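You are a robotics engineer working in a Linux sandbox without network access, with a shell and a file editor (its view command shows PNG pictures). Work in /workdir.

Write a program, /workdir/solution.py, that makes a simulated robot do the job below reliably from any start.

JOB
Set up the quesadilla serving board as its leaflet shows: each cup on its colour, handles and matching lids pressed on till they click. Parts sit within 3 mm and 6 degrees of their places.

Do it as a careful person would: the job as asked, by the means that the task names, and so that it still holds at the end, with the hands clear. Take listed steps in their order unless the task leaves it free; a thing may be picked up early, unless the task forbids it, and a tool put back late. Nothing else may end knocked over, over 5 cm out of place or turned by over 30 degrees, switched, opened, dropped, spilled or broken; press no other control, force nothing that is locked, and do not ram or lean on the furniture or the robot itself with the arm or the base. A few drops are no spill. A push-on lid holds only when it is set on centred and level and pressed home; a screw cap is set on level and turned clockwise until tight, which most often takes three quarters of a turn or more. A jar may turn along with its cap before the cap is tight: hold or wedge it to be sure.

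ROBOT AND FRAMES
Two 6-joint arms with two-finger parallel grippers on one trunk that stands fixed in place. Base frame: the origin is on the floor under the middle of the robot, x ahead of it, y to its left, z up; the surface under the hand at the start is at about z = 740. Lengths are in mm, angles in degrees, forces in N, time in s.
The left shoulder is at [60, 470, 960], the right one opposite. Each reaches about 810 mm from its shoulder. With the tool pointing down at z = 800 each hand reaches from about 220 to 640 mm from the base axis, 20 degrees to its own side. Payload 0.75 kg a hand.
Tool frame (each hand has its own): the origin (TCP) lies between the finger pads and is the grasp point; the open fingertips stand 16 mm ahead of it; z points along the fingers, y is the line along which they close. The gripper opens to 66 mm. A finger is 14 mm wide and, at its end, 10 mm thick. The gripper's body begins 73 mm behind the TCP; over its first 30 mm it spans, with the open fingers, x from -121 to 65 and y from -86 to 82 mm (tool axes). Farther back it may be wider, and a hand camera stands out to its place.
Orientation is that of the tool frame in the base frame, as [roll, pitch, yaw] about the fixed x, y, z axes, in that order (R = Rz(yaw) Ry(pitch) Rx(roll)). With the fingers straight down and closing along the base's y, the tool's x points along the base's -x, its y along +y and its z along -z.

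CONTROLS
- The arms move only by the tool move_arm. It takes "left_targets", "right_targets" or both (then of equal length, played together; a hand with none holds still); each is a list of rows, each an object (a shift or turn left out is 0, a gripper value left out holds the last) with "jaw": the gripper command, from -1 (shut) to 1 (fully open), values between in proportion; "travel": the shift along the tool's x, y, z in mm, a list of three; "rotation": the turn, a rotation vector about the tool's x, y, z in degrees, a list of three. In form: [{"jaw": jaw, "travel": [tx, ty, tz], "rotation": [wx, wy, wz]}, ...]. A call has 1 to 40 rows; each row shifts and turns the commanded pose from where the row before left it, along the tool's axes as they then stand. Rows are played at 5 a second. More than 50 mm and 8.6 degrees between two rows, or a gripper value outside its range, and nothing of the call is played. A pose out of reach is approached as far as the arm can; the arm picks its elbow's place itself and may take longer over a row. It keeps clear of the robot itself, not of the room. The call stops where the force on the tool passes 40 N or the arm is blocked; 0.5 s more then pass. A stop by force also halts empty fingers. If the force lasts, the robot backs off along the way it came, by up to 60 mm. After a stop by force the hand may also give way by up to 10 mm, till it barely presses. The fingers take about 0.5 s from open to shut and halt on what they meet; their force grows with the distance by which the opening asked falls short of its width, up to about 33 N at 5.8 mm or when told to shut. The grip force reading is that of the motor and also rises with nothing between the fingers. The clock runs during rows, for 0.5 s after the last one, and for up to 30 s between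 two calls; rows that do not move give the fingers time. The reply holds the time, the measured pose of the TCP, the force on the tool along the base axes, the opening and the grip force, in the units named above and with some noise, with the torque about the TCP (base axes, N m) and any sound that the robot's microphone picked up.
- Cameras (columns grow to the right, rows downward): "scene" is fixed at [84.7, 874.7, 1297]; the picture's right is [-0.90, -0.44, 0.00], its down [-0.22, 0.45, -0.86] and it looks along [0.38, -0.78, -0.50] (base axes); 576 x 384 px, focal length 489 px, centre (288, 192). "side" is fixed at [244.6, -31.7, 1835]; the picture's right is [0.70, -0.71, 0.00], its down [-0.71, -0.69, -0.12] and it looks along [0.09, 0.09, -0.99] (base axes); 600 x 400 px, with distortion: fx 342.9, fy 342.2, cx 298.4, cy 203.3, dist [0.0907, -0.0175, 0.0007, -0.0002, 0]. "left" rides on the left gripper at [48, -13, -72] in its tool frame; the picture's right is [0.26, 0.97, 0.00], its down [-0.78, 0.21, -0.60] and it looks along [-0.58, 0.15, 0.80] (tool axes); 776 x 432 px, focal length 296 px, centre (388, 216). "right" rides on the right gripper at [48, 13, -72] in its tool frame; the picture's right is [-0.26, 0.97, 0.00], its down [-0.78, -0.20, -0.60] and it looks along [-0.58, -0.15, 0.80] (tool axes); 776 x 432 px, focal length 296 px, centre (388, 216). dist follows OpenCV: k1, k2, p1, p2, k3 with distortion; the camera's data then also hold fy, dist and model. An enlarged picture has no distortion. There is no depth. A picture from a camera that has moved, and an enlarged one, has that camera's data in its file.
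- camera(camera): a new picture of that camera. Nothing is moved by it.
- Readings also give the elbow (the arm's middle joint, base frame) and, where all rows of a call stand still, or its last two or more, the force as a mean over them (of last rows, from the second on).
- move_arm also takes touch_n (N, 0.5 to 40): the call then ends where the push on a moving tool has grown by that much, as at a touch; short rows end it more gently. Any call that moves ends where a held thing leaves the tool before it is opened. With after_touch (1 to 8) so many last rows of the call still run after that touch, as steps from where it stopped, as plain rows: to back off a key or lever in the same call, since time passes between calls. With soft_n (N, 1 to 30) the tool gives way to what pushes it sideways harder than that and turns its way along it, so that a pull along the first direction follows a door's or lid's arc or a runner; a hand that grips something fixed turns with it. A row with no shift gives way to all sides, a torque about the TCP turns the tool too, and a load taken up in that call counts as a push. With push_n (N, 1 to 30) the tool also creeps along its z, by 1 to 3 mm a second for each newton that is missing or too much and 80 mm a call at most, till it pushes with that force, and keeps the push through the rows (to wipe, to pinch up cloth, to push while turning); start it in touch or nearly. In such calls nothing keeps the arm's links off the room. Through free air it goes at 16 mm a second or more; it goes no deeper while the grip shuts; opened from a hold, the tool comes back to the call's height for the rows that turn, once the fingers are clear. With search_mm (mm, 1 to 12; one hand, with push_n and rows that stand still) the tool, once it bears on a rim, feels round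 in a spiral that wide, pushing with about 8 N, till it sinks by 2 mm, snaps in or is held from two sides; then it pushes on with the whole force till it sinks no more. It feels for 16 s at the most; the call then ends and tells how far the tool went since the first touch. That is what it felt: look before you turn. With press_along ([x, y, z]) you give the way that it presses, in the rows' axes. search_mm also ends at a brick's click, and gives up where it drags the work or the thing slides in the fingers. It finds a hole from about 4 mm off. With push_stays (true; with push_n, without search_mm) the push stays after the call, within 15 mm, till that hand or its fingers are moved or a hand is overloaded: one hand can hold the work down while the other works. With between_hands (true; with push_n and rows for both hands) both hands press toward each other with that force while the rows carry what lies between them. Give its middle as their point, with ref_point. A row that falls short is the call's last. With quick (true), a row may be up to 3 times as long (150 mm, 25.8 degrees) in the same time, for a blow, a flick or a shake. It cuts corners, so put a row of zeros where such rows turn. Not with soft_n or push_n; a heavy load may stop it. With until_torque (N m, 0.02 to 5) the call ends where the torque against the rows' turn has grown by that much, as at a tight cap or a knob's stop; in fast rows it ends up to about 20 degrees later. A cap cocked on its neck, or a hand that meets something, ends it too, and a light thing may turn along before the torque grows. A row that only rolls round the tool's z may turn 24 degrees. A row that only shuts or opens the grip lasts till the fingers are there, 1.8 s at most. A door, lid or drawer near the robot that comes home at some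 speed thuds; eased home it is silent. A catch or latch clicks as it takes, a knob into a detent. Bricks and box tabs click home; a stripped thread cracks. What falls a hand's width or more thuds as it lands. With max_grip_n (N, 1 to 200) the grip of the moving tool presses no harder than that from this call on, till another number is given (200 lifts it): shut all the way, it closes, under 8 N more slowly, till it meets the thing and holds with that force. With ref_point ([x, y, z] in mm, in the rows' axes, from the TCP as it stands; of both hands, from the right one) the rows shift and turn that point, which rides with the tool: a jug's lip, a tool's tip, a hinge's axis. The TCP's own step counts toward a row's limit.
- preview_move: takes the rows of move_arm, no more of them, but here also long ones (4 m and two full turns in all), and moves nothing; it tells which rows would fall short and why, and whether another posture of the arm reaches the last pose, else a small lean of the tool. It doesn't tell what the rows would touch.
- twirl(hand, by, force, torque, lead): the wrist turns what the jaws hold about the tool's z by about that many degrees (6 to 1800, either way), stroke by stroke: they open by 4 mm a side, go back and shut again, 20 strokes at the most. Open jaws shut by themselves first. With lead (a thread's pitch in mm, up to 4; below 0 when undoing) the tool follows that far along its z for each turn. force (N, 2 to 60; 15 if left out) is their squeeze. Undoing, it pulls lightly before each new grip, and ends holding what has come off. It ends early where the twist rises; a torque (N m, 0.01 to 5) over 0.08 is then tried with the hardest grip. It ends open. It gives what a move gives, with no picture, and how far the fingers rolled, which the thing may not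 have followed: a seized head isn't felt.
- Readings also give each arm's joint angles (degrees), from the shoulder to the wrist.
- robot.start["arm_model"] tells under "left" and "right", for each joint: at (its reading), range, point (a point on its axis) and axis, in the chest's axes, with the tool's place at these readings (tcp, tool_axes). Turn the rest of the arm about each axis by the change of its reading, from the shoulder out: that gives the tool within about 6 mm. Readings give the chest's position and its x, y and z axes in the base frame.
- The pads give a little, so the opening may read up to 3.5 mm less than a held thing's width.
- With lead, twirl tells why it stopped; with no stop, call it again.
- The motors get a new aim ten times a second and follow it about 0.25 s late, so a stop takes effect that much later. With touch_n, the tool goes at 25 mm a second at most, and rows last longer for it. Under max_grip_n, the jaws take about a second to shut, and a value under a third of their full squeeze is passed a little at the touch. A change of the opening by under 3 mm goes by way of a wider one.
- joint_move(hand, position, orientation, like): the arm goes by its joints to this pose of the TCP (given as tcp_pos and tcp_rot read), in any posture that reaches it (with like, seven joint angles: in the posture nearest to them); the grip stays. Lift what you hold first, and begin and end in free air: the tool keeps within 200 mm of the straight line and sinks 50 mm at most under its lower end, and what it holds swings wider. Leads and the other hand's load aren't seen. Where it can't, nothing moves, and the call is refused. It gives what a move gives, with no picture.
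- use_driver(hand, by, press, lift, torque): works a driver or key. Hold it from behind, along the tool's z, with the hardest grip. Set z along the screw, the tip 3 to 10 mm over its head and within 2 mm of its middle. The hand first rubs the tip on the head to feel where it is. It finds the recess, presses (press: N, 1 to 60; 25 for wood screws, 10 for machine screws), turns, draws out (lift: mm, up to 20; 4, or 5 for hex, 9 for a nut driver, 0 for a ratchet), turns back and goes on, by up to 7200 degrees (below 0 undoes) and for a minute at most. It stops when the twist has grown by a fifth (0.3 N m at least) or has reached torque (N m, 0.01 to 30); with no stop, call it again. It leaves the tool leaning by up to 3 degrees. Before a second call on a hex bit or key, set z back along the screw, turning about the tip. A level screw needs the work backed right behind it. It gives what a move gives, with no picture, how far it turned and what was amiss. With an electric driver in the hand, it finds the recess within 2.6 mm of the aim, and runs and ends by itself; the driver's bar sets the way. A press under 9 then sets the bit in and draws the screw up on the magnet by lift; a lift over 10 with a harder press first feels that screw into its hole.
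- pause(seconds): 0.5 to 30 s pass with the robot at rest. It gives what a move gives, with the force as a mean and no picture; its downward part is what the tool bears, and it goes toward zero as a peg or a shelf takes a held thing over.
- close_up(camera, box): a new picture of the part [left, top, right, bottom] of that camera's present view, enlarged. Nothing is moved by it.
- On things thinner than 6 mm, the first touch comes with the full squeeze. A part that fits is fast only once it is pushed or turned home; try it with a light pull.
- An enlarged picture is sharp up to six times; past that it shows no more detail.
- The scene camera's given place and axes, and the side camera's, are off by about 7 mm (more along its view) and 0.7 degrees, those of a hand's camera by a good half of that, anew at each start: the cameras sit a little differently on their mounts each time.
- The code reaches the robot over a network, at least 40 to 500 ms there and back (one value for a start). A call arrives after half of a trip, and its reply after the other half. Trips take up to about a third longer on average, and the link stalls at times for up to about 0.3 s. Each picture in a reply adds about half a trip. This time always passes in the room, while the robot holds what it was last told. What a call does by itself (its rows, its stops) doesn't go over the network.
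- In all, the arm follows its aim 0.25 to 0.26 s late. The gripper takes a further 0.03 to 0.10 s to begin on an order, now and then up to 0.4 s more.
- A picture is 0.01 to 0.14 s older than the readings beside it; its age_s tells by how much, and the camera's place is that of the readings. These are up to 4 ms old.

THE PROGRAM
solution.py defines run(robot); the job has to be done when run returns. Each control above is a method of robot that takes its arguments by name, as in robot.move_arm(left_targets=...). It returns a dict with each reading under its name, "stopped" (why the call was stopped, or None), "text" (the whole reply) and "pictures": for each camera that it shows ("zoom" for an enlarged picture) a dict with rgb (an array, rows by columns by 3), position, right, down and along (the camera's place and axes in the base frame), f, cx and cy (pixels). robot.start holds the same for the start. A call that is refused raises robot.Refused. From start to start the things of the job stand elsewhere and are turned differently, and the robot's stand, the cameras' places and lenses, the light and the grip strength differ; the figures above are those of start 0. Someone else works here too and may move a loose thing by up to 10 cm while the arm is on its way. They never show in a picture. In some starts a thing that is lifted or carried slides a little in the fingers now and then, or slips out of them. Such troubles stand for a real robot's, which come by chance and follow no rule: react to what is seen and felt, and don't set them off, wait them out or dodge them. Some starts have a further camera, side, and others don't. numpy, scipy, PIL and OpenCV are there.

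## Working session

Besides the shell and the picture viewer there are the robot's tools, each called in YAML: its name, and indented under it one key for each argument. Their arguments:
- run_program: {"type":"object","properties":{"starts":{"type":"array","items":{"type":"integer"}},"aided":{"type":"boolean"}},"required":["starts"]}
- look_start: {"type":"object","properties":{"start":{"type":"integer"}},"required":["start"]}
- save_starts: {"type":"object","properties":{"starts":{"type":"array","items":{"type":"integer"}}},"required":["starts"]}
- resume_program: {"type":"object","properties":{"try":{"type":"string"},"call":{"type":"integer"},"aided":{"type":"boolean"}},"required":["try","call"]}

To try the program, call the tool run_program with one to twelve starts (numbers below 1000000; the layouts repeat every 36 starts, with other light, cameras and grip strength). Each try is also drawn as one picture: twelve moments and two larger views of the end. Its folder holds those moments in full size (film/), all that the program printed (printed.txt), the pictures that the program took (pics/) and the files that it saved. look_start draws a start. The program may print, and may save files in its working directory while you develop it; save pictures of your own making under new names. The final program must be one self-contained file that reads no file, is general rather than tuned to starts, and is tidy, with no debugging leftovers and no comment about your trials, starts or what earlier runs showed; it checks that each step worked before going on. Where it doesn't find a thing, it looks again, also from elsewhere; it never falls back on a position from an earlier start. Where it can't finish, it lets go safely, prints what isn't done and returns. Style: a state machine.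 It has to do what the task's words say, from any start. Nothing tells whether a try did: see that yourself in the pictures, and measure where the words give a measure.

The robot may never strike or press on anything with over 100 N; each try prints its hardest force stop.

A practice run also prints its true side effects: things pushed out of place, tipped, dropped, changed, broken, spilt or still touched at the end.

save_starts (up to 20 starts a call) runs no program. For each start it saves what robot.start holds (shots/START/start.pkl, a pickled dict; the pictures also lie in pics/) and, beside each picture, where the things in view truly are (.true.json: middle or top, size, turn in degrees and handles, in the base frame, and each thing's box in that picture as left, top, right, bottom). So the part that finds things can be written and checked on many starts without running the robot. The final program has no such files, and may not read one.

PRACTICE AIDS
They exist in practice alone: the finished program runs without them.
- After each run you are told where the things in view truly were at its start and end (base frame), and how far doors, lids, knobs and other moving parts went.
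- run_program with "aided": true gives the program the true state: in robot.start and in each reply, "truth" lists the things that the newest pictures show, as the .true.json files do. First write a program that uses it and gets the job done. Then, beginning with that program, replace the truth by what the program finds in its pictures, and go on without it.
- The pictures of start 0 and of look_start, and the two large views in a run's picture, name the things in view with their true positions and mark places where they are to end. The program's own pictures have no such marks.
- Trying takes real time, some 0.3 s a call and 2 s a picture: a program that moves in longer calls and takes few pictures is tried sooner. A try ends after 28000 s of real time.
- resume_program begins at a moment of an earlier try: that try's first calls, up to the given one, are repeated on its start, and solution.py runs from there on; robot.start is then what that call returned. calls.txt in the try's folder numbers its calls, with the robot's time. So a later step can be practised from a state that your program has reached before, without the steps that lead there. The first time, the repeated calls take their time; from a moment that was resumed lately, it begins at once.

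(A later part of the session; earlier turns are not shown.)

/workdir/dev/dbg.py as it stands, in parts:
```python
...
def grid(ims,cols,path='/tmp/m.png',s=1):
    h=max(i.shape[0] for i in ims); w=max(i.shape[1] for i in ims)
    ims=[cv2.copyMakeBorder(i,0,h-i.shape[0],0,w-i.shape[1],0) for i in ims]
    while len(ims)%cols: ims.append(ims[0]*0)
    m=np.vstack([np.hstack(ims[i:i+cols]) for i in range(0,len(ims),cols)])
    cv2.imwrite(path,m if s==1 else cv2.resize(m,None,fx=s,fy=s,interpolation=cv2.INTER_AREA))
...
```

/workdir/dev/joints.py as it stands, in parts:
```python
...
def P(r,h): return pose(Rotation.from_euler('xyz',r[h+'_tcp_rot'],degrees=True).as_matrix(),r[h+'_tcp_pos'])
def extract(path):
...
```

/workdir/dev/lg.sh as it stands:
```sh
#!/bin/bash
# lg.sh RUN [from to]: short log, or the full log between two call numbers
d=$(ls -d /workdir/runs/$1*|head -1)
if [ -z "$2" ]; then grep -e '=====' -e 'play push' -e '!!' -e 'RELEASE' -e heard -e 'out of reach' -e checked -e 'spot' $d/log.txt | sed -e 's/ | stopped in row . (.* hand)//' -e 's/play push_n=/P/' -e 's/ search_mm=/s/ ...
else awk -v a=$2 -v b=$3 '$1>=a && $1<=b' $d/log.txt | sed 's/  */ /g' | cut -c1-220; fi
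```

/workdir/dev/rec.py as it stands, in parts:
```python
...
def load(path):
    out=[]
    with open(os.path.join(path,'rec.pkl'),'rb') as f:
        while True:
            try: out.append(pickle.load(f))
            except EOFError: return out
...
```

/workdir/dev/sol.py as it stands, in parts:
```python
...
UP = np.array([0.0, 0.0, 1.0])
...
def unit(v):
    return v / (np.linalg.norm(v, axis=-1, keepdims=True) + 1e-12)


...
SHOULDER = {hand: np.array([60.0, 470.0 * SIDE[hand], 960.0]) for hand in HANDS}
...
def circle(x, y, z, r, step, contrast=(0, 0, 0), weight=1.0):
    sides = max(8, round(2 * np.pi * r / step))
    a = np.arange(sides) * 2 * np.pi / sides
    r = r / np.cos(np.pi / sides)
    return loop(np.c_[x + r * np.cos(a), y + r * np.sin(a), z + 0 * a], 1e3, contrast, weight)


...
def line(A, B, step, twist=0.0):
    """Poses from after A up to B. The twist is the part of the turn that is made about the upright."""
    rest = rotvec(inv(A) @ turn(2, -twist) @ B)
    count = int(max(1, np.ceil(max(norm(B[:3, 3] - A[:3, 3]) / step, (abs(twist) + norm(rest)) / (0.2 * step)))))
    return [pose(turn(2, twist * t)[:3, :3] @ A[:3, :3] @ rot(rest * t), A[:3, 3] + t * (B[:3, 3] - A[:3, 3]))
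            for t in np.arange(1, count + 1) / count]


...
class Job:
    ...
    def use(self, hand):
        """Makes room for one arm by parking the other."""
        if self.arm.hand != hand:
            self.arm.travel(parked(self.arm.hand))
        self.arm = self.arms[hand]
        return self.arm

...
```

```bash
cd /workdir/dev; ./lg.sh 016_start15 314 346; ./lg.sh 016_start15 404 420; ./lg.sh 016_start15 444 466; cat devlog.py
```

```text
314 fit 101 board sup 0.64 seen 318 share 0.52 d [-0.3 0.1 0.2 0.1 -0.0 0.0] at [404.4 27.9 764.2]
314 fit 102 white cup sup 0.83 seen 131 share 1.00 d [-0.5 0.1 0.2 0.0 0.0 0.0] at [404.7 -26.5 755.5]
314 checked white cup [ 0.3 -0.4 0.2 -0.0 -0.0 135.0] ok
314 ===== green cup from [ 377.5 -347.3 739.4] to [54.0 63.0] right cost 0.9 lean 16 open 66
315 move r 12 [ 381.0 -359.9 846.1] err [2.8 1.3 2.3] 0.3 Fz 2.5 op 65.7 
316 fit 103 green cup sup 0.85 seen 129 share 1.00 d [-0.3 1.2 0.5 0.0 0.0 0.0] at [ 377.2 -346.0 740.5]
317 move r 3 [ 378.3 -350.2 810.3] err [2.3 0.3 2.9] 0.3 Fz 3.3 op 65.7 
318 fit 104 green cup sup 0.79 seen 129 share 1.00 d [ 0.1 -0.3 0.5 0.0 0.0 0.0] at [ 377.3 -346.3 740.5]
318 -- GRASP
319 move r 4 [ 377.7 -347.8 798.7] err [0.2 0.5 1.9] 0.4 Fz 3.5 op 65.7 
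320 move r 3 [ 377.1 -345.7 784.0] err [-1.0 -0.1 0.8] 0.4 Fz 2.4 op 65.7 
321 move r 3 [ 377.1 -345.7 779.0] err [-0.2 0.3 -0.6] 0.5 Fz 2.5 op 65.7 
322 play max_grip_n=20 [ 377.4 -345.3 777.6] op 51.1 grip 17.0 F [-3.3 -1.2 1.1] 
323 move r 3 [ 377.4 -345.3 785.6] err [ 0.5 -0.3 -1.5] 0.3 Fz -4.3 op 51.1 
324 move r 5 [ 377.4 -345.3 822.6] err [-3.0 -0.5 -2.4] 0.4 Fz -4.2 op 51.1 
324 -- ALIGN
325 move r 18 [468.8 -24.5 848.4] err [-4.1 -0.3 -4.8] 0.6 Fz 2.7 op 51.1 
326 fit 105 green cup sup 0.69 seen 117 share 0.90 d [ 0.1 -0.2 0.8 -0.0 0.1 0.0] at [464.1 -25.4 806.4]
326 fit 106 green cup sup 0.68 seen 118 share 0.91 d [-0.4 -0.1 1.2 -0.0 0.5 -0.0] at [463.7 -25.8 806.8]
326 fit 107 board sup 0.78 seen 134 share 0.24 d [-0.5 0.7 0.6 0.0 0.0 -0.1] at [405.0 28.4 764.6]
327 move r 4 [469.2 -24.2 812.8] err [-2.4 -2.6 -7.6] 1.3 Fz 0.1 op 51.1 
328 fit 108 green cup sup 0.70 seen 119 share 0.92 d [-0.5 0.0 0.4 0.2 0.2 0.0] at [465.5 -28.3 769.0]
328 fit 109 green cup sup 0.71 seen 119 share 0.92 d [-1.0 0.1 0.8 0.2 0.7 0.0] at [465.1 -28.6 769.4]
328 fit 110 board sup 0.71 seen 76 share 0.14 d [ 0.6 -0.6 0.8 0.0 0.0 0.1] at [404.5 27.7 764.8]
329 move r 3 [468.9 -24.3 807.6] err [-1.0 -1.6 -3.9] 1.5 Fz 0.7 op 51.1 
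329 -- INSERT
330 move r 3 [468.9 -24.3 804.6] err [4.4 4.6 9.4] 0.5 Fz -3.9 op 51.1 
331 move r 5 [468.9 -24.3 804.6] err [ 4.8 4.6 10.0] 0.6 Fz -2.6 op 51.1 
332 move r 5 [468.9 -24.3 804.6] err [ 3.9 5.2 11.3] 0.4 Fz -3.0 op 51.1 
333 move r 6 [468.9 -24.3 804.6] err [3.0 4.1 9.9] 0.4 Fz -3.3 op 51.1 
334 move r 8 [468.9 -24.3 796.6] err [2.9 2.7 4.9] 0.4 Fz 2.6 op 51.1 
335 move r 4 [468.9 -24.3 793.6] err [0.4 0.8 1.6] 0.8 Fz 8.6 op 51.1 
336 move r 2 [468.9 -24.3 793.6] err [-0.0 1.4 3.9] 0.5 Fz -3.3 op 51.1 
337 move r 2 [468.9 -24.3 793.6] err [-0.1 2.1 5.7] 0.5 Fz -4.0 op 51.1 
338 move r 3 [468.9 -24.3 793.6] err [0.1 2.4 5.8] 0.3 Fz -4.1 op 51.1 
339 play push_n=3 [474.2 -16.5 800.6] op 51.1 grip 17.2 F [1.7 2.5 1.6] 
340 play push_n=6 search_mm=3.0 [474.8 -16.7 793.8] op 51.2 grip 17.1 F [6.5 6.6 8.0] the right went: [-0.5, -1.2, -6.2]
340 -- RELEASE height 1.2 off [7.5 9.2]
341 play max_grip_n=200.0 [474.7 -16.7 793.9] op 60.0 grip 0.1 F [-0.1 0.6 0.0] 
342 move r 3 [474.7 -16.7 801.9] err [-3.3 -4.0 0.9] 1.0 Fz -2.2 op 60.0 
343 move r 4 [474.7 -16.7 825.9] err [-1.3 -1.4 -0.6] 1.1 Fz -3.1 op 60.0 
344 move r 3 [463.2 -28.9 861.0] err [-1.9 -1.0 0.7] 1.1 Fz -1.3 op 65.7 
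344 -- CHECK
345 fit 111 board sup 0.69 seen 199 share 0.34 d [-0.4 -0.3 0.5 0.0 -0.0 -0.1] at [404.2 28.1 764.5]
345 fit 112 green cup sup 0.48 seen 129 share 1.00 d [-1.5 0.5 0.1 0.0 0.0 0.0] at [466.5 -25.7 755.7]
345 checked green cup [ 0.7 -1.4 0.1 0.0 0.0 135.0] ok
345 ===== red lid from [ 542.3 -374.0 739.9] to [ 54.0 -63.0] right cost 0.0 lean 0 open 34
346 move r 1 [461.0 -29.7 865.8] err [-2.5 -2.1 -0.4] 1.0 Fz -3.0 op 65.7 
404 move r 2 [ 615.3 -282.6 770.9] err [1.2 1.0 0.3] 0.1 Fz 2.4 op 33.8 
405 play max_grip_n=200 [ 619.0 -280.0 771.4] op 16.4 grip 29.4 F [-1.4 -0.4 1.2] 
406 move r 3 [ 619.0 -280.0 779.4] err [0.1 0.2 2.5] 0.1 Fz -4.0 op 16.4 
407 move r 5 [ 619.0 -280.0 816.4] err [-1.1 0.0 0.9] 0.3 Fz -3.9 op 16.4 
407 -- ALIGN
408 move r 15 [468.1 -24.2 845.9] err [-1.8 2.6 0.3] 0.3 Fz 2.3 op 16.4 
409 fit 139 green lid sup 0.84 seen 68 share 0.67 d [-1.0 -0.1 0.7 -0.1 -0.3 -0.0] at [464.2 -23.8 818.0]
409 fit 140 green lid sup 0.83 seen 69 share 0.67 d [-1.2 -0.1 1.0 -0.0 -0.2 0.0] at [464.1 -24.0 818.3]
409 fit 141 board sup 0.79 seen 160 share 0.29 d [ 0.1 0.3 0.6 0.0 0.0 -0.2] at [404.7 28.1 764.6]
409 fit 142 green cup sup 0.88 seen 51 share 0.40 d [-0.0 0.0 0.0 0.0 0.0 0.0] at [466.8 -26.0 755.7]
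410 move r 3 [469.0 -23.7 828.2] err [ 0.5 -1.1 -1.7] 0.5 Fz 2.1 op 16.4 
411 fit 143 green lid sup 0.73 seen 69 share 0.67 d [-0.2 0.0 0.4 0.1 0.3 0.0] at [467.2 -27.5 798.5]
411 fit 144 green lid sup 0.73 seen 69 share 0.68 d [-0.4 0.1 0.7 0.2 0.7 -0.0] at [467.1 -27.5 798.8]
411 fit 145 board sup 0.78 seen 117 share 0.21 d [ 0.3 0.0 0.7 -0.0 0.0 0.1] at [404.7 27.8 764.7]
411 fit 146 green cup sup 0.85 seen 21 share 0.16 d [ 0.0 -1.0 0.0 0.0 0.0 0.0] at [467.7 -26.8 755.8]
412 move r 2 [469.9 -24.5 822.9] err [ 1.1 -0.0 1.2] 0.2 Fz 2.2 op 16.4 
412 -- INSERT
413 move r 2 [469.9 -24.5 819.9] err [1.2 1.3 1.8] 0.3 Fz 4.8 op 16.4 
414 move r 1 [469.9 -24.5 819.9] err [-0.4 -0.3 -1.8] 0.1 Fz 7.7 op 16.4 heard: snap
415 move r 4 [469.9 -24.5 813.4] err [0.5 0.3 4.3] 0.2 Fz 12.9 op 16.4 
416 play push_n=14 search_mm=3.0 [473.0 -22.1 811.9] op 16.4 grip 28.8 F [1.7 4.0 5.7] the right went: [2.6, 2.3, -6.0] | stopped in row 3 (right hand): sank
416 !! INSERT: the green lid did not click
416 -- RECOVER
418 move r 3 [472.9 -22.0 820.0] err [-0.7 -0.2 8.4] 0.5 Fz -4.0 op 16.4 
419 move r 5 [472.9 -22.0 852.0] err [-1.7 -0.6 5.1] 0.2 Fz -4.7 op 16.4 
419 -- ALIGN
420 move r 1 [471.2 -22.6 872.1] err [-2.3 -2.3 4.8] 0.1 Fz -5.2 op 16.4 
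444 play push_n=14 search_mm=4.0 [467.4 -25.8 812.7] op 16.3 grip 29.3 F [0.8 5.6 7.5] the right went: [-2.4, -3.6, 0.9]
445 play push_n=22 [470.5 -23.0 811.1] op 16.3 grip 29.0 F [-6.1 -3.1 24.0] 
445 !! INSERT: the green lid did not click
445 -- RECOVER
447 move r 3 [470.9 -22.7 819.2] err [-1.2 -1.2 -7.9] 0.3 Fz 5.0 op 16.3 
448 move r 5 [470.9 -22.7 851.2] err [ -6.7 -7.0 -34.5] 3.8 Fz -5.1 op 16.1 
448 !! RECOVER: the right arm did not get there: it is held back
448 -- RECOVER
450 move r 3 [464.3 -29.9 825.6] err [-0.9 -1.6 -8.3] 0.6 Fz 1.8 op 16.1 
451 move r 5 [464.3 -29.9 857.6] err [ -4.1 -9.2 -33.5] 3.6 Fz -3.2 op 16.1 
451 !! RECOVER: the right arm did not get there: it is held back
451 -- RECOVER
453 move r 3 [460.5 -39.0 832.7] err [-1.2 -5.2 -9.3] 1.5 Fz 0.4 op 16.0 
454 move r 5 [460.5 -39.0 864.7] err [ -2.8 -5.6 -30.8] 3.4 Fz -3.5 op 16.0 
454 -- ALIGN
455 move r 2 [457.7 -44.6 873.3] err [ -2.1 -2.1 -21.1] 2.5 Fz -2.8 op 16.0 
457 move r 6 [469.2 -23.4 844.4] err [-1.1 -0.2 -1.1] 0.2 Fz 0.9 op 16.0 
458 fit 163 green lid sup 0.63 seen 64 share 0.65 d [ 3.6 -0.5 -0.4 -0.3 -1.9 -0.0] at [468.8 -23.7 815.5]
458 fit 164 green lid sup 0.84 seen 65 share 0.66 d [ 6.1 -0.5 1.6 -0.7 -17.1 -0.0] at [470.0 -21.6 817.6]
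458 fit 165 board sup 0.65 seen 136 share 0.25 d [ 0.6 -0.6 0.6 -0.0 0.0 -0.2] at [404.1 27.6 764.6]
458 fit 166 green cup sup 0.21 seen 65 share 0.50 d [-1.5 0.0 0.0 0.0 0.0 0.0] at [465.8 -28.3 755.7]
459 move r 11 [469.0 -22.7 825.6] err [-1.6 -1.2 -3.7] 0.7 Fz -0.5 op 16.0 
460 fit 167 green lid sup 0.91 seen 65 share 0.66 d [-0.1 -0.1 0.1 -0.1 -0.8 -0.0] at [465.2 -28.6 796.6]
460 fit 168 green lid sup 0.91 seen 65 share 0.66 d [-0.0 -0.1 -0.0 -0.1 -1.5 -0.0] at [465.3 -28.6 796.5]
460 fit 169 board sup 0.80 seen 99 share 0.18 d [-0.3 0.2 0.5 -0.0 -0.0 0.0] at [404.4 27.9 764.5]
460 fit 170 green cup sup 0.00 seen 0 share 0.00 d [0.0 0.0 0.0 0.0 0.0 0.0] at [467.1 -26.9 755.6]
461 move r 2 [469.4 -21.9 820.3] err [-1.2 -0.5 -1.5] 0.1 Fz 5.0 op 16.0 
461 -- INSERT
462 move r 1 [469.4 -21.9 817.3] err [-1.1 -0.3 1.4] 0.1 Fz 5.1 op 16.0 
463 move r 1 [469.4 -21.9 817.3] err [-1.1 -0.2 1.3] 0.1 Fz 4.5 op 16.0 right hand out of reach, approached as far as the arm can: row 1 (row 1: joint 2 at its end (1 is at the shoulder); short by 5.0 mm and 0.0 degrees)
463 !! INSERT: the right arm did not get there: out of reach
463 -- RECOVER
465 move r 3 [468.2 -22.1 826.6] err [-1.7 -2.7 -3.2] 0.9 Fz 0.0 op 16.0 
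466 move r 5 [468.2 -22.1 858.6] err [ -1.7 -2.2 -31.2] 0.7 Fz -1.7 op 16.0 right hand out of reach, approached as far as the arm can: row 2 (row 2: joint 2 at its end (1 is at the shoulder); short by 5.0 mm and 0.0 degr
466 !! RECOVER: the right arm did not get there: out of reach
466 -- RECOVER
"dev only: logging hooks, applied to the solution's globals"
import numpy as np, cv2, os, dbg, types, time, builtins, pickle
np.set_printoptions(suppress=True,precision=1,linewidth=220,floatmode='fixed')
def hook(g,robot,pics=True):
    S=types.SimpleNamespace(**g); Arm,World,Job=g['Arm'],g['World'],g['Job']
    os.makedirs('dbg',exist_ok=True); log=open('log.txt','w'); st={'quiet':0}
    def say(*a): print(robot.n,*a,file=log,flush=True)
    def pr(*a): say('!!',*a); builtins.print(robot.n,*a)
    g['say']=say; g['print']=pr
    follow=Arm.follow
    def f(s,poses,*a,**k):
        try: return follow(s,poses,*a,**k)
        finally:
            T=s.tool; W=poses[-1]
            say('move',s.hand[0],len(poses),W[:3,3],'err',T[:3,3]-W[:3,3],'%.1f'%S.norm(S.rotvec(T@S.inv(W))),'Fz',s.reply[s.hand+'_contact_force'][2],'op',s.opening,sound(s.reply))
    Arm.follow=f
    def sound(r):
        t=[l for l in r['text'].split('\n') if not l.startswith(('left_','right_','time_s','chest')) and l.strip() and 'joints allow' not in l]
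        return ' | '.join(t).replace('; the commanded pose is now the measured one','').replace('tool went since the first touch','went').replace('it sank and bears again, or is held from two sides','sank')[:300]
    play=Arm.play
    def p(s,rows,**k):
        r=play(s,rows,**k)
        if k: say('play',' '.join('%s=%s'%(a,b) for a,b in k.items() if a!='press_along'),s.tool[:3,3],'op',s.opening,'grip',s.reply[s.hand+'_grip_force'],'F',np.array(s.reply[s.hand+'_contact_force']),sound(s.reply))
        return r
    Arm.play=p
    fit=World.fit; cnt=[0]
    def w(s,views,thing,T,sigma,*a,**k):
        r=fit(s,views,thing,T,sigma,*a,**k)
        if st['quiet']: return r
        cnt[0]+=1
        say('fit',cnt[0],thing.kind.title,'sup %.2f seen %.0f share %.2f'%(r.support,r.seen,r.share),'d',S.offset(T,r.T),'at',r.T[:3,3])
        if pics:
            im=dbg.draw(S,views[0],[(s.shape(thing),r.T,s.blockers(thing,r.T))]); cv2.putText(im,'%d #%d %s %.2f'%(robot.n,cnt[0],thing.kind.title,r.support),(5,425),0,.6,(0,255,0),2)
            cv2.imwrite('dbg/%03d.jpg'%cnt[0],im)
        return r
    World.fit=w
    spot=World.spot
    def sp(s,views,plan,thing,*a):
        st['quiet']+=1
        try: r=spot(s,views,plan,thing,*a)
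        finally: st['quiet']-=1
        say('spot',thing.kind.title,' '.join('%.2f(%d,%d,%d)'%(m,T[0,3],T[1,3],S.yaw_of(T)) for m,T in r[:7])); return r
    World.spot=sp
    look=Arm.look; snaps=open('snaps.pkl','wb')
    def lk(s):
        v=look(s); J=st.get('job')
        if J:
            W=J.world; allt=[W.board,W.rack]+W.parts
            pickle.dump(dict(n=robot.n,hand=s.hand,frame=v.frame,tool=v.tool,op=s.opening,state=st['state'],part=allt.index(J.part) if J.part else -1,cal=(s.calibration.values,s.calibration.mount),
              things=[(t.kind.title,t.T.copy() if t.located else None,'table' if t.carrier is None else 'hand' if isinstance(t.carrier,Arm) else t.carrier.kind.name) for t in allt]),snaps); snaps.flush()
        return v
    Arm.look=lk
    step=Job.step
    def stp(s,state):
        n=st['state']=state.name; st['job']=s
        if n=='APPROACH': say('=====',s.part.kind.title,'from',s.part.T[:3,3],'to',s.seat.local[:2,3],'' if s.seat is s.goal else 'RELAY',s.carry.hand,'cost %.1f lean %.0f open %.0f'%(s.carry.cost,180-S.lean_of(s.carry.held),s.carry.grip.opening))
        elif n=='RELEASE': say('--',n,'height %.1f'%s.height(),'off',(s.arm.load.T-s.target())[:2,3])
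        elif n!='CHOOSE': say('--',n)
        r=step(s,state)
        if n=='CHECK': say('checked',s.part.kind.title,min((S.offset(s.seat.local@S.turn(2,a),s.part.local) for a in (0,180)),key=lambda e:S.norm(e[3:]) if not s.part.kind.round else 0),'ok' if s.seat.part else 'NOT OK')
        return r
    Job.step=stp
    return say
```

```bash
cd /workdir/dev; ./lg.sh 015_start2 | sed -n 10,200p | cut -c1-170
```

```text
44 ===== handle from [ 552.5 -276.8 740.3] to [-143.0 0.0] right cost 1.9 lean 24 open 32
64 P14s3.0 [367.4 50.4 801.3] op 12.8 F [-2.1 -4.3 1.2] went [-0.4, -0.3, -0.9] | heard: snap: sank
64 -- RELEASE height 0.4 off [-0.5 0.7]
69 checked handle [ 0.1 -0.0 0.1 0.0 -0.0 0.2] ok
69 ===== handle from [606.0 -26.8 739.3] to [143.0 0.0] right cost 5.6 lean 40 open 32
89 P14s3.0 [ 379.6 -235.4 805.9] op 12.6 F [-3.2 -0.2 0.7] went [-1.1, 0.0, -1.4] | heard: snap: sank
89 -- RELEASE height -0.0 off [-2.5 0.5]
94 checked handle [ 0.0 -0.1 0.1 0.0 -0.0 0.3] ok
94 ===== divider from [377.0 258.3 745.6] to [-83.0 0.0] RELAY left cost 0.8 lean 8 open 18
115 P3 [369.8 -10.6 796.3] op 4.6 F [-0.9 1.6 8.0] 
115 -- RELEASE height 1.9 off [ 1.0 -0.6]
120 checked divider [-1.0 -0.5 -0.1 0.0 -0.0 0.0] NOT OK
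120 ===== divider from [375.7 -9.0 752.1] to [4.0 0.0] right cost 0.2 lean 8 open 18
141 P3 [380.7 -97.1 794.1] op 4.8 F [-0.3 -0.8 7.0] 
141 -- RELEASE height -0.1 off [ 0.3 -0.3]
146 checked divider [ 0.5 -0.2 0.3 0.0 0.0 -0.2] ok
146 ===== divider from [380.4 228.7 745.0] to [-25.0 0.0] left cost 4.9 lean 24 open 18
169 P3 [375.8 -68.9 793.1] op 4.9 F [-4.3 5.1 7.5] 
169 -- RELEASE height -0.7 off [-0.5 -0.9]
174 checked divider [ 0.1 -0.3 0.1 -0.0 -0.0 0.2] ok
174 ===== divider from [383.1 201.2 745.2] to [-54.0 0.0] left cost 2.1 lean 16 open 18
194 P3 [369.3 -42.3 790.9] op 5.0 F [-1.8 3.8 9.5] 
194 -- RELEASE height -0.6 off [-0.2 -1.0]
199 checked divider [-0.3 0.2 -0.0 -0.0 0.0 -0.2] ok
199 ===== divider from [392.6 142.0 745.1] to [-83.0 0.0] left cost 0.7 lean 8 open 18
220 P3 [377.4 -13.0 790.2] op 5.0 F [-4.5 7.8 7.4] 
220 -- RELEASE height -1.3 off [-0.1 -0.5]
225 checked divider [-0.4 0.1 -0.1 0.0 -0.0 0.3] ok
225 ===== divider from [387.3 172.7 745.2] to [-112.0 0.0] left cost 0.3 lean 0 open 18
245 P3 [376.8 14.4 792.1] op 4.9 F [0.0 2.4 9.5] 
245 -- RELEASE height -1.2 off [-0.6 -0.9]
247 move l 3 [376.1 15.0 794.5] err [-2.7 3.9 -5.8] 0.8 Fz -3.2 op 12.6 heard: pop
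250 checked divider [-0.5 0.1 -0.1 0.0 0.0 0.1] ok
250 ===== red cup from [ 414.1 -403.3 738.7] to [ 54.0 -63.0] right cost 0.0 lean 0 open 66
273 -- RELEASE height 2.0 off [ 0.7 -0.1]
278 checked red cup [ 0.3 -0.2 -0.3 -0.0 0.0 135.0] ok
278 ===== white cup from [ 696.3 -348.5 740.6] to [54.0 0.0] right cost 2.4 lean 32 open 66
296 -- RELEASE height 0.9 off [-0.0 0.6]
301 checked white cup [ 0.0 0.3 0.2 -0.0 0.0 -120.0] ok
301 ===== green cup from [ 495.8 -519.7 739.3] to [54.0 63.0] right cost 0.0 lean 0 open 66
319 -- RELEASE height 2.1 off [-0.2 -0.3]
324 checked green cup [ 0.3 -0.3 -0.2 -0.0 -0.0 135.0] ok
324 ===== red lid from [ 558.6 -146.2 739.3] to [ 54.0 -63.0] right cost 0.6 lean 16 open 34
342 P14s3.0 [ 314.8 -149.5 811.9] op 16.5 F [-1.8 -0.9 4.2] went [-0.1, 0.4, -1.0] | heard: snap: sank
342 -- RELEASE height 0.9 off [1.3 0.7]
347 checked red lid [ -0.9 -1.3 0.2 -0.0 0.0 -165.0] ok
347 ===== white lid from [ 411.2 -315.6 739.6] to [54.0 0.0] right cost 0.0 lean 0 open 34
369 P14s3.0 [ 382.5 -146.5 810.2] op 16.1 F [-1.3 -0.8 0.2] went [-0.7, -0.5, -1.0] | heard: snap: sank
369 -- RELEASE height 1.0 off [0.6 1.3]
374 checked white lid [ -0.5 0.9 0.3 0.0 -0.0 120.0] ok
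374 ===== green lid from [ 565.5 -380.9 739.7] to [54.0 63.0] right cost 0.0 lean 0 open 34
386 !! GRASP: the hand does not get to the green lid
390 ===== green lid from [ 565.6 -379.9 741.4] to [54.0 63.0] right cost 0.0 lean 0 open 34
411 P14s3.5 [ 444.9 -143.4 809.7] op 16.3 F [-1.2 -0.9 5.3] went [0.4, 0.1, -1.1] | heard: snap: sank
411 -- RELEASE height 0.3 off [0.9 1.2]
416 checked green lid [ 0.4 0.2 0.2 -0.0 -0.0 135.0] ok
416 ===== spoon from [309.8 142.2 742.8] to [105.0 63.0] right cost 2.9 lean 32 open 19
439 P3 [ 446.4 -197.2 842.0] op 3.9 F [-4.8 -3.9 5.9] 
440 P7s3.0 [ 447.3 -196.8 840.9] op 3.9 F [5.8 5.3 8.2] went [0.6, 0.4, -1.3]
440 !! INSERT: the spoon does not go down into its place
455 P3 [ 445.8 -196.7 839.5] op 4.0 F [-4.8 -1.3 5.0] 
456 P7s3.5 [ 445.8 -195.7 821.8] op 4.0 F [-10.2 -5.6 7.4] went [0.0, 0.8, -3.0]
456 -- RELEASE height -5.4 off [2.6 2.5]
461 checked spoon [ 0.2 -0.6 0.3 3.9 0.9 -0.5] ok
461 ===== spoon from [301.7 191.8 743.3] to [105.0 0.0] right cost 5.9 lean 48 open 19
484 P3 [ 382.6 -201.1 842.0] op 3.9 F [-4.7 -4.0 5.7] 
485 P7s3.0 [ 383.1 -199.2 827.0] op 3.9 F [-3.2 -1.8 3.6] went [0.5, 2.0, -15.0]: sank
485 -- RELEASE height -2.2 off [2.6 4.3]
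490 checked spoon [ 0.4 0.1 0.3 0.2 1.7 -1.1] ok
490 ===== spoon from [292.3 240.0 743.2] to [105.0 -63.0] left cost 6.2 lean 40 open 19
511 P3 [ 319.1 -195.5 839.6] op 3.7 F [-1.3 3.0 4.4] 
512 P7s3.0 [ 318.5 -194.7 837.1] op 3.7 F [ 3.0 -10.0 12.1] left hand out of reach, approached as far as the arm can: row 3 (row 3: joint 2 at its end (1 is at the should
512 !! INSERT: the spoon does not go down into its place
515 !! Not done: a spoon is not in its place.
515 !! Not done: a quesadilla is not in its place.
515 !! Not done: a quesadilla is not in its place.
515 !! Not done: a quesadilla is not in its place.
515 !! Not done: a quesadilla is not in its place.
516 P3 [ 318.0 -192.5 841.2] op 3.7 F [ 5.5 -11.2 -1.1] 
517 P3 [ 319.0 -196.4 837.3] op 3.7 F [ 4.1 -9.4 4.2] 
518 P3 [ 319.1 -197.9 836.9] op 3.7 F [ 3.1 -5.8 3.6] 
519 P3 [ 319.1 -199.1 837.1] op 3.7 F [-1.1 2.6 3.3] 
525 !! 525 calls 908
```

```bash
cd /workdir/dev; cat joints.py; cat rec.py; sed -n 1,12p ../runs/016_start15/calls.txt | cut -c1-200
```

```text
import sys; import rec; from sol import *
np.set_printoptions(suppress=True,precision=2,linewidth=220,floatmode='fixed',sign=' ')
def P(r,h): return pose(Rotation.from_euler('xyz',r[h+'_tcp_rot'],degrees=True).as_matrix(),r[h+'_tcp_pos'])
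def extract(path):
    log=rec.load(path); cmd={h:None for h in HANDS}; last={h:P(log[0][2],h) for h in HANDS}; out=[]; n=0; tprev=0
    for name,k,r in log[1:]:
        if isinstance(r,str): continue
        n+=1
        if name=='joint_move':
            h=k['hand']; cmd[h]=pose(Rotation.from_euler('xyz',k['orientation'],degrees=True).as_matrix(),k['position']); last[h]=P(r,h)
        if name=='move_arm':
            h='left' if 'left_targets' in k else 'right'
            if cmd[h] is not None:
                traj=[inverse(h,cmd[h])]
                for row in k[h+'_targets']:
                    cmd[h]=nudge(cmd[h],np.r_[row.get('travel',[0,0,0]),row.get('rotation',[0,0,0])]); traj.append(inverse(h,cmd[h]))
                if r['stopped'] or 'push_n' in k: cmd[h]=P(r,h)
                else: out.append(dict(n=n,h=h,traj=np.array(traj),q0=inverse(h,last[h]),q1=inverse(h,P(r,h)),op=r[h+'_opening'],F=np.array(r[h+'_contact_force']),ja=r[h+'_joint angles'],M=np.array(r[h+'_ft_torque']),T=P(r,h),C=cmd[h],rows=k[h+'_targets']))
            last[h]=P(r,h)
        if name=='camera' and k['camera'] in HANDS:
            h=k['camera']; T=camera_frame(r['pictures'][h])@inv(nominal_mount(h))
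            if out and out[-1]['h']==h: out[-1]['q2']=inverse(h,T)
    return out
def jac(h,q):
    T=forward(h,q); J=[]
    for j in range(6):
        d=np.zeros(6); d[j]=.01; U=forward(h,q+d); J.append(np.r_[(U-T)[:3,3]/1000,rotvec(U@inv(T))*RAD]/(.01*RAD))
    return np.array(J).T
if __name__=='__main__':
    out=extract(sys.argv[1]); a,b=int(sys.argv[2]),int(sys.argv[3])
    for o in out:
        if a<=o['n']<=b:
            print(o['n'],o['h'][0],'%2d'%len(o['traj']),'q',o['q1'][1:3].round(0),'dcmd',o['traj'][-1]-o['traj'][0],'dq',o['q1']-o['q0'],'lag',o['traj'][-1]-o['q1'])
"dev only: record every call and reply; replay them offline"
import pickle, numpy as np, cv2, os, time
class Recorder:
    def __init__(s,robot):
        s._r=robot; s.start=robot.start; s.Refused=robot.Refused; s.n=0; s.f=open('rec.pkl','wb'); pickle.dump(('start',{},robot.start),s.f); s.t=0
    def __getattr__(s,name):
        fn=getattr(s._r,name)
        def call(**k):
            t=time.time()
            try: r=fn(**k)
            except s.Refused as e:
                pickle.dump((name,k,str(e)),s.f); s.f.flush(); raise
            s.n+=1; s.t+=time.time()-t
            q=dict(r)
            if r.get('pictures'): q['pictures']={c:{**p,'rgb':cv2.imencode('.png',p['rgb'],[cv2.IMWRITE_PNG_COMPRESSION,1])[1]} for c,p in r['pictures'].items()}
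            pickle.dump((name,k,q),s.f); s.f.flush(); return r
        return call
def load(path):
    out=[]
    with open(os.path.join(path,'rec.pkl'),'rb') as f:
        while True:
            try: out.append(pickle.load(f))
            except EOFError: return out
def unpack(r):
    if isinstance(r,dict) and r.get('pictures'):
        r=dict(r); r['pictures']={c:{**p,'rgb':p['rgb'] if p['rgb'].ndim==3 else cv2.imdecode(p['rgb'],1)} for c,p in r['pictures'].items()}
    return r
class End(BaseException): pass
class Replay:
    class Refused(Exception): pass
    def __init__(s,path,stop=10**9):
        s.log=load(path); s.start=s.log[0][2]; s.n=0; s.i=0; s.stop=stop
    def __getattr__(s,name):
        def call(**k):
            s.i+=1
            if s.i>=len(s.log) or s.n>=s.stop: raise End('end of record')
            nm,kk,r=s.log[s.i]
            if nm!=name or set(kk)!=set(k): raise End(f'diverged at {s.n+1}: {name} {list(k)} vs {nm} {list(kk)}')
            if isinstance(r,str): raise s.Refused(r)
            s.n+=1; return unpack(r)
        return call
1 1.0 s joint_move
2 2.1 s joint_move
3 6.4 s move_arm
4 8.6 s move_arm
5 9.0 s camera
6 16.0 s move_arm
7 16.3 s camera
8 20.6 s move_arm
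9 21.0 s camera
10 26.4 s move_arm
11 26.8 s camera
12 31.0 s move_arm
```

```bash
cd /workdir/dev; python joints.py ../runs/016_start15 315 344 | cut -c1-200
```

```text
315 r 15 q [-67.00 109.00] dcmd [ -42.65  -28.87   59.42   21.24  -18.40 -114.65] dq [ -42.72  -30.96   59.07   21.26  -18.68 -115.35] lag [ 0.36 -1.22 -0.02 -0.19  0.71  0.64]
317 r  6 q [-62.00 111.00] dcmd [ 1.95  4.83  2.25  2.46 -7.06 -1.97] dq [ 1.67  4.75  1.80  2.12 -6.56 -1.56] lag [ 0.64 -1.14  0.43  0.14  0.21  0.23]
319 r  7 q [-60.00 111.00] dcmd [ 0.43  1.84  0.73  1.11 -2.48 -1.08] dq [ 0.53  1.65  0.83  1.06 -2.43 -0.88] lag [ 0.54 -0.95  0.33  0.20  0.16  0.03]
320 r  5 q [-58.00 112.00] dcmd [ 0.33  2.49  0.36  1.41 -2.69 -1.52] dq [ 0.34  2.33  0.61  1.41 -2.79 -1.48] lag [ 0.53 -0.79  0.09  0.20  0.26 -0.01]
321 r  5 q [-57.00 112.00] dcmd [-0.32  0.98 -0.72  0.46 -0.82 -0.62] dq [ 0.11  1.08 -0.03  0.50 -1.15 -0.84] lag [ 0.11 -0.90 -0.60  0.17  0.59  0.21]
322 r  3 q [-57.00 112.00] dcmd [ 0.00  0.00  0.00  0.00  0.00  0.00] dq [-0.08  0.21 -0.09  0.22 -0.08 -0.18] lag [ 0.18 -1.11 -0.51 -0.06  0.67  0.39]
323 r  5 q [-58.00 112.00] dcmd [ 0.11 -3.04  0.15 -0.97  1.02  1.37] dq [-0.02 -1.10 -0.02 -0.64  0.83  1.06] lag [ 0.31 -3.05 -0.34 -0.38  0.85  0.70]
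324 r  7 q [-63.00 111.00] dcmd [ 0.05 -5.78 -0.92 -2.92  6.13  4.01] dq [ 0.05 -5.84 -0.50 -2.98  6.33  3.85] lag [ 0.31 -2.99 -0.77 -0.32  0.65  0.85]
325 r 21 q [-31.00  47.00] dcmd [ 35.54  34.98 -64.64 -22.93  13.64 110.52] dq [ 35.61  32.50 -64.19 -23.08  13.58 111.50] lag [ 0.24 -0.51 -1.22 -0.17  0.71 -0.13]
327 r  6 q [-27.00  48.00] dcmd [-0.53  2.93  0.91  0.22 -3.89 -0.59] dq [-0.30  3.58  0.66  0.06 -3.46 -0.29] lag [ 0.01 -1.15 -0.98 -0.02  0.27 -0.43]
329 r  5 q [-27.00  47.00] dcmd [ 0.05  0.39 -0.60 -0.13  0.06 -0.08] dq [ 0.03  0.53 -0.75 -0.17  0.31 -0.46] lag [ 0.04 -1.30 -0.82  0.02  0.01 -0.04]
330 r  5 q [-27.00  46.00] dcmd [ 0.03 -2.56 -0.77  0.33  0.19  0.03] dq [-0.14 -0.31 -1.11  0.56 -0.50 -0.36] lag [ 0.21 -3.55 -0.48 -0.21  0.70  0.35]
331 r  7 q [-27.00  46.00] dcmd [ 0.30  0.00 -0.00 -0.34  0.00  0.38] dq [ 0.08 -0.02 -0.05 -0.39 -0.00  0.59] lag [ 0.42 -3.52 -0.43 -0.16  0.70  0.13]
332 r  7 q [-27.00  46.00] dcmd [-0.00 -0.00  0.00  0.00 -0.00 -0.40] dq [ 0.08 -0.01 -0.29  0.10  0.49 -0.29] lag [ 0.35 -3.51 -0.14 -0.26  0.22  0.02]
333 r  8 q [-27.00  46.00] dcmd [-0.00 -0.00  0.00 -0.00 -0.00 -0.00] dq [-0.01 -0.23  0.74 -0.01 -0.50  0.02] lag [ 0.35 -3.28 -0.88 -0.25  0.72  0.00]
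334 r 10 q [-26.00  46.00] dcmd [-0.00  3.62  0.61 -0.00 -1.10  0.02] dq [-0.05  1.35 -0.16 -0.16 -0.49 -0.12] lag [ 0.40 -1.01 -0.11 -0.09  0.12  0.14]
335 r  6 q [-26.00  47.00] dcmd [ 0.03 -0.06  1.32 -0.05 -1.26  0.50] dq [ 0.08  0.13  0.96 -0.11 -0.67  0.36] lag [ 0.35 -1.20  0.26 -0.03 -0.47  0.28]
336 r  4 q [-27.00  48.00] dcmd [-0.00 -3.07  0.08  0.33 -0.15  0.02] dq [-0.09 -0.62  0.86  0.60 -0.86 -0.05] lag [ 0.44 -3.65 -0.52 -0.30  0.24  0.35]
337 r  4 q [-27.00  48.00] dcmd [ 0.00 -0.00  0.00 -0.34  0.00 -0.01] dq [ 0.09 -0.19  0.05 -0.17 -0.05  0.19] lag [ 0.34 -3.46 -0.57 -0.48  0.29  0.14]
338 r  5 q [-27.00  48.00] dcmd [-0.00  0.00  0.00  0.00 -0.00 -0.40] dq [ 0.01 -0.07  0.15 -0.04 -0.29 -0.24] lag [ 0.33 -3.39 -0.73 -0.44  0.58 -0.02]
341 r  3 q [-27.00  50.00] dcmd [ 0.00  0.00  0.00  0.00  0.00  0.00] dq [-0.00 -0.03  0.03  0.05 -0.01 -0.13] lag [ 0.00  0.03 -0.03 -0.05  0.01  0.13]
342 r  5 q [-28.00  51.00] dcmd [ 0.15 -3.80  0.49 -0.08  1.23 -0.35] dq [ 0.05 -1.40  0.72 -0.27  1.60  0.56] lag [ 0.10 -2.38 -0.25  0.14 -0.36 -0.78]
343 r  6 q [-29.00  49.00] dcmd [ 0.01 -1.17 -3.21  0.39  3.73 -0.05] dq [ 0.01 -1.27 -2.10  0.07  3.28  0.24] lag [ 0.10 -2.28 -1.37  0.46  0.09 -1.07]
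344 r  6 q [-36.00  54.00] dcmd [ 0.03 -6.34  5.83 -0.01  1.27  0.03] dq [ 0.08 -6.55  5.09  0.10  1.46  0.06] lag [ 0.05 -2.08 -0.63  0.35 -0.10 -1.10]
```

```bash
cd /workdir/dev; cat > j2.py <<'E'
from joints import *
out=extract('../runs/016_start15')+extract('../runs/015_start2')
D=[];E=[]
for o in out:
    if 'q2' in o:
        D.append(np.r_[o['q1']-o['q2']]); E.append(np.r_[o['ja'],o['q2']])
D=np.array(D);E=np.array(E); print('pose-derived minus camera-derived',D.mean(0),D.std(0),len(D))
for r in E[[3,30,60,90,120]]: print(r)
for o in out:
    if 329<=o['n']<=338 : print(o['n'],o['ja'],o['q1'],o['T'][:3,3])
E
python j2.py
```

```text
pose-derived minus camera-derived [-0.05  0.01 -0.07 -0.05  0.05  0.05] [ 0.04  0.11  0.16  0.06  0.11  0.07] 209
[  52.60   44.70    0.00   54.60   -0.60   81.50  102.60  -52.60  -34.07   43.57    0.70   81.42 -102.68]
[ 64.20  49.70   0.00  46.20  -2.20  74.70   3.70  64.25 -29.18  35.20  -2.17  74.51   3.70]
[ 45.40  32.40   0.00  79.90   0.70  66.50  48.30 -45.35 -46.31  68.76  -0.63  66.36 -48.32]
[ 54.60  39.10   0.00  64.80  -5.90  66.50  24.80  54.65 -39.75  53.77  -5.86  66.30  24.79]
[  4.80  30.20   0.00  66.90  -0.70  95.90   0.40   4.84 -48.69  55.95  -0.74  95.71   0.43]
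329 [48.5, 51.9, 0.0, 58.4, -2.6, 54.7, 2.7] [ 48.53 -26.84  47.18  -2.63  54.73   2.80] [466.70 -21.10 801.00]
330 [48.4, 51.7, 0.0, 57.2, -2.1, 54.4, 2.4] [ 48.39 -27.15  46.07  -2.06  54.23   2.44] [472.00 -14.90 811.30]
331 [48.5, 51.6, 0.0, 57.2, -2.5, 54.3, 3.1] [ 48.47 -27.18  46.02  -2.45  54.23   3.03] [472.40 -14.80 811.90]
332 [48.5, 51.5, 0.0, 57.1, -2.3, 54.7, 2.7] [ 48.55 -27.18  45.73  -2.35  54.72   2.74] [471.50 -14.20 813.20]
333 [48.5, 51.3, 0.0, 57.7, -2.3, 54.2, 2.6] [ 48.54 -27.42  46.47  -2.36  54.21   2.76] [470.60 -15.30 811.80]
334 [48.5, 52.7, 0.0, 57.5, -2.5, 53.7, 2.7] [ 48.49 -26.06  46.31  -2.52  53.72   2.64] [470.50 -16.80 798.80]
335 [48.5, 52.9, 0.0, 58.4, -2.6, 53.2, 3.0] [ 48.57 -25.94  47.26  -2.63  53.05   3.00] [468.00 -18.70 792.50]
336 [48.5, 52.2, 0.0, 59.4, -2.1, 52.2, 2.9] [ 48.48 -26.55  48.12  -2.03  52.19   2.95] [467.50 -18.10 794.80]
337 [48.6, 52.0, 0.0, 59.4, -2.2, 52.2, 3.1] [ 48.58 -26.75  48.18  -2.19  52.14   3.15] [467.40 -17.40 796.60]
338 [48.6, 52.0, 0.0, 59.6, -2.2, 51.8, 2.8] [ 48.59 -26.81  48.33  -2.23  51.84   2.90] [467.60 -17.10 796.70]
329 [34.3, 50.3, 0.0, 64.6, -3.3, 48.6, 0.8] [ 34.28 -28.45  53.39  -3.33  48.55   0.84] [ 558.90 -140.50  788.00]
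330 [34.3, 52.3, 0.0, 63.6, -3.4, 47.7, 0.9] [ 34.27 -26.51  52.35  -3.37  47.64   0.90] [ 561.20 -139.00  774.50]
331 [34.3, 52.7, 0.0, 63.9, -3.5, 46.6, 0.8] [ 34.26 -26.08  52.70  -3.48  46.55   0.83] [ 561.50 -139.00  769.10]
332 [34.3, 52.7, 0.0, 63.9, -3.5, 46.6, 0.5] [ 34.27 -26.10  52.82  -3.51  46.45   0.57] [ 561.30 -139.10  768.80]
333 [34.3, 51.9, 0.0, 63.9, -3.6, 47.8, 0.3] [ 34.31 -26.90  52.79  -3.66  47.76   0.45] [ 560.10 -140.20  776.00]
334 [34.3, 48.9, 0.0, 62.4, -3.2, 52.2, 0.1] [ 34.35 -29.95  51.24  -3.26  52.07   0.23] [ 561.90 -137.80  812.70]
335 [45.5, 18.4, 0.0, 110.5, 17.9, 43.7, -78.6] [ 45.47 -60.42  99.28  17.94  43.64 -78.64] [ 320.70 -144.50  845.00]
337 [45.5, 20.2, 0.0, 112.2, 19.6, 40.3, -81.3] [ 45.48 -58.54 101.01  19.60  40.26 -81.30] [ 317.50 -146.40  825.80]
```

```bash
cd /workdir/dev; cat > j3.py <<'E'
from joints import *
import matplotlib; matplotlib.use('Agg'); import matplotlib.pyplot as plt
path=sys.argv[1]
log=[c for c in rec.load(path)[1:] if not isinstance(c[2],str)]
out=extract(path)
fig,ax=plt.subplots(6,1,figsize=(16,11),sharex=True)
for j in range(6):
    for o in out:
        d=o['traj'][-1][j]-o['traj'][max(0,len(o['traj'])-5)][j]; dq=o['q1'][j]-o['q0'][j]
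        c='r' if d>0.2 and abs(dq)>0.3 else 'b' if d<-0.2 and abs(dq)>0.3 else '0.7'
        ax[j].plot(o['n'],o['traj'][-1][j]-o['q1'][j],'o' if o['h']=='right' else '^',c=c,ms=4)
    for n,(name,k,r) in enumerate(log,1):
        if name=='joint_move': ax[j].axvline(n,c='g',lw=.7)
        if 'push_n' in k: ax[j].axvline(n,c='m',lw=.7)
    ax[j].grid(); ax[j].set_ylim((-4,1.5) if j==1 else (-1.6,1.6))
plt.tight_layout(); plt.savefig('/tmp/j.png',dpi=90)
E
python j3.py ../runs/016_start15
```

```text
Traceback (most recent call last):
  File "/workdir/dev/j3.py", line 2, in <module>
    import matplotlib; matplotlib.use('Agg'); import matplotlib.pyplot as plt
    ^^^^^^^^^^^^^^^^^
ModuleNotFoundError: No module named 'matplotlib'
```

```bash
cd /workdir/dev; cat > j3.py <<'E'
from joints import *
path=sys.argv[1]
log=[c for c in rec.load(path)[1:] if not isinstance(c[2],str)]
out=extract(path)
H=170;W=1500; im=np.full((6*H,W,3),255,np.uint8); X=lambda n:int(20+n*(W-30)/len(log))
for j in range(6):
    lo,hi=(-4,1) if j==1 else (-1.6,1.6)
    Y=lambda v:int(j*H+H-5-(np.clip(v,lo,hi)-lo)/(hi-lo)*(H-10))
    for v in np.arange(-4,2,1.):
        if lo<=v<=hi: cv2.line(im,(0,Y(v)),(W,Y(v)),(0,0,0) if v==0 else (200,200,200),1); cv2.putText(im,'%d'%v,(0,Y(v)),0,.4,(0,0,0))
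    for n,(name,k,r) in enumerate(log,1):
        if name=='joint_move' or 'push_n' in k: cv2.line(im,(X(n),j*H+5),(X(n),j*H+H-5),(0,160,0) if name=='joint_move' else (255,150,255),1)
    for o in out:
        d=o['traj'][-1][j]-o['traj'][max(0,len(o['traj'])-5)][j]; dq=o['q1'][j]-o['q0'][j]
        c=(0,0,255) if d>0.2 and dq>0.3 else (255,0,0) if d<-0.2 and dq<-0.3 else (170,170,170)
        cv2.circle(im,(X(o['n']),Y(o['traj'][-1][j]-o['q1'][j])),3,c,-1 if o['h']=='right' else 1)
for n in range(0,len(log),50): cv2.putText(im,str(n),(X(n),6*H-2),0,.4,(0,0,0))
cv2.imwrite('/tmp/j.png',im)
E
python j3.py ../runs/016_start15
```

```text
(no output)
```

View /tmp/j.png

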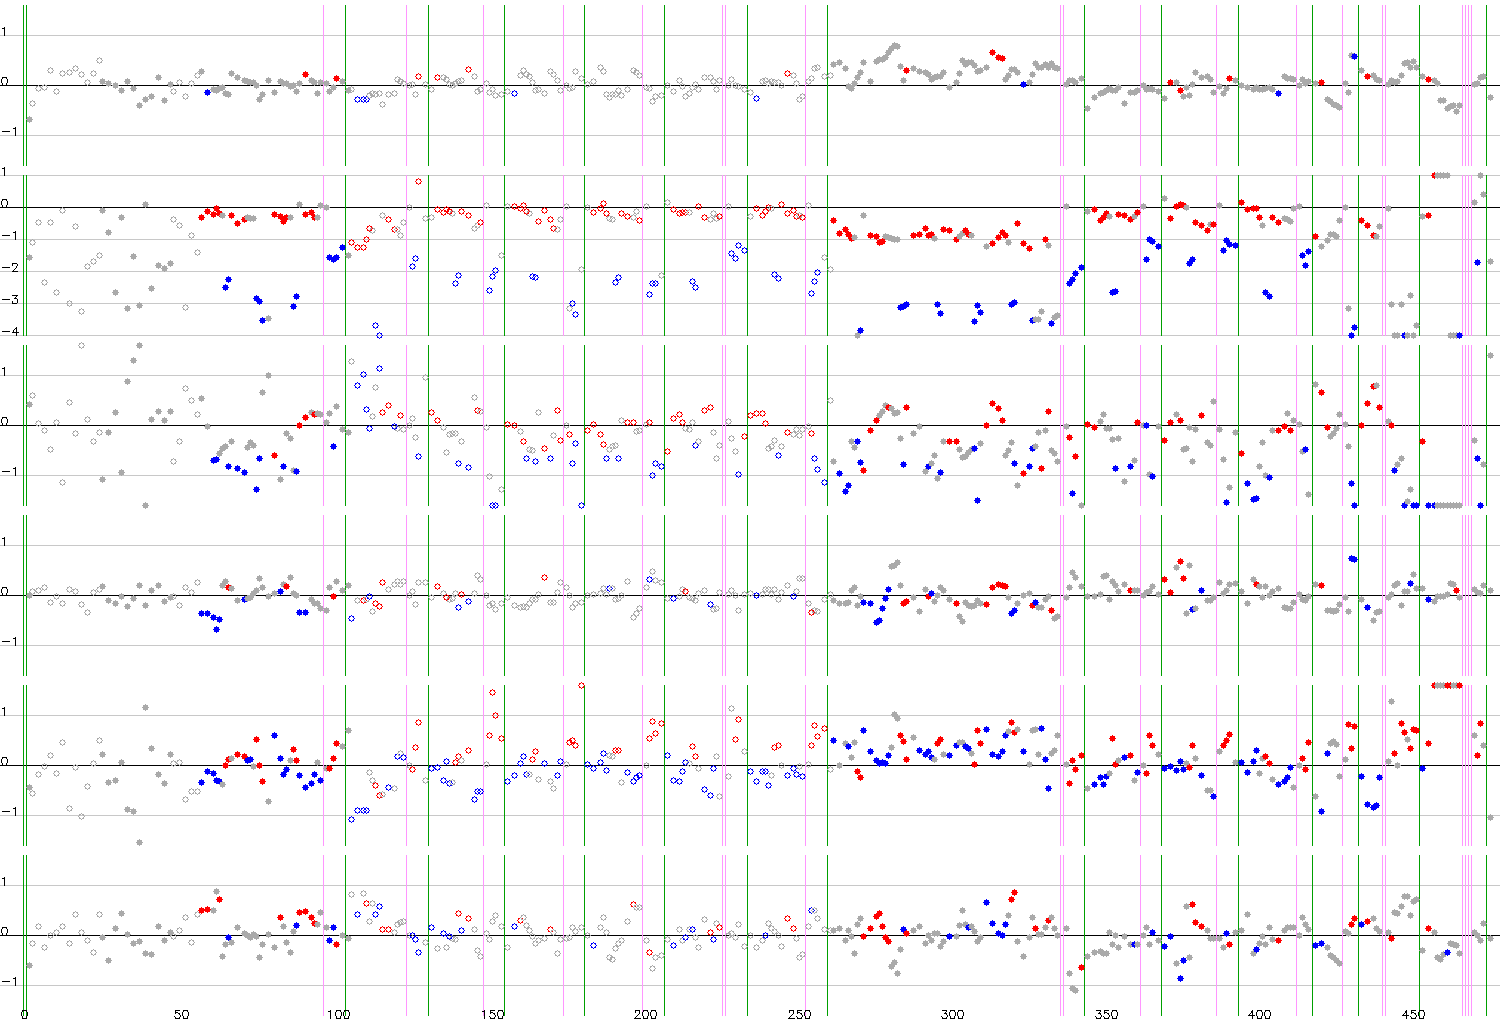

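```bash
cd /workdir/dev; cat > j4.py <<'E'
from joints import *
np.set_printoptions(precision=1)
for path in sys.argv[1:]:
    log=[c for c in rec.load(path) if not isinstance(c[2],str)]
    for n in range(1,len(log)-3):
        name,k,r=log[n]
        if 'push_n' in k and 'max_grip_n' in log[n+1][1]:
            h='left' if 'left_targets' in k else 'right'
            T0,T1,T2,T3=(P(log[n+i][2],h) for i in (0,1,2,3)); Tm=P(log[n-1][2],h)
            rad=unit((T0[:3,3]-SHOULDER[h])*(1,1,0)); B=np.array([rad,np.cross(UP,rad),UP])
            print(n,h[0],k['push_n'],'S' if 'search_mm' in k else ' ','st' if r['stopped'] else '  ','push',B@(T0-Tm)[:3,3],'F',B@r[h+'_contact_force'],'open',B@(T1-T0)[:3,3],'lift1',B@(T2-T1)[:3,3],'lift2',B@(T3-T1)[:3,3])
            if n<160 and path==sys.argv[-1]: print([l for l in r['text'].split('\n') if not l.startswith(('left_','right_','time_s','chest'))])
E
python j4.py ../runs/014_start0 ../runs/015_start2 ../runs/016_start15; tail -1 ../runs/016_start15/calls.txt; tail -1 ../runs/015_start2/calls.txt
```

```text
479 1014.5 s move_arm
525 1098.3 s move_armTraceback (most recent call last):
  File "/workdir/dev/j4.py", line 4, in <module>
    log=[c for c in rec.load(path) if not isinstance(c[2],str)]
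                    ~~~~~~~~^^^^^^
  File "/workdir/dev/rec.py", line 20, in load
    with open(os.path.join(path,'rec.pkl'),'rb') as f:
         ~~~~^^^^^^^^^^^^^^^^^^^^^^^^^^^^^^^^^^^
FileNotFoundError: [Errno 2] No such file or directory: '../runs/014_start0/rec.pkl'
```

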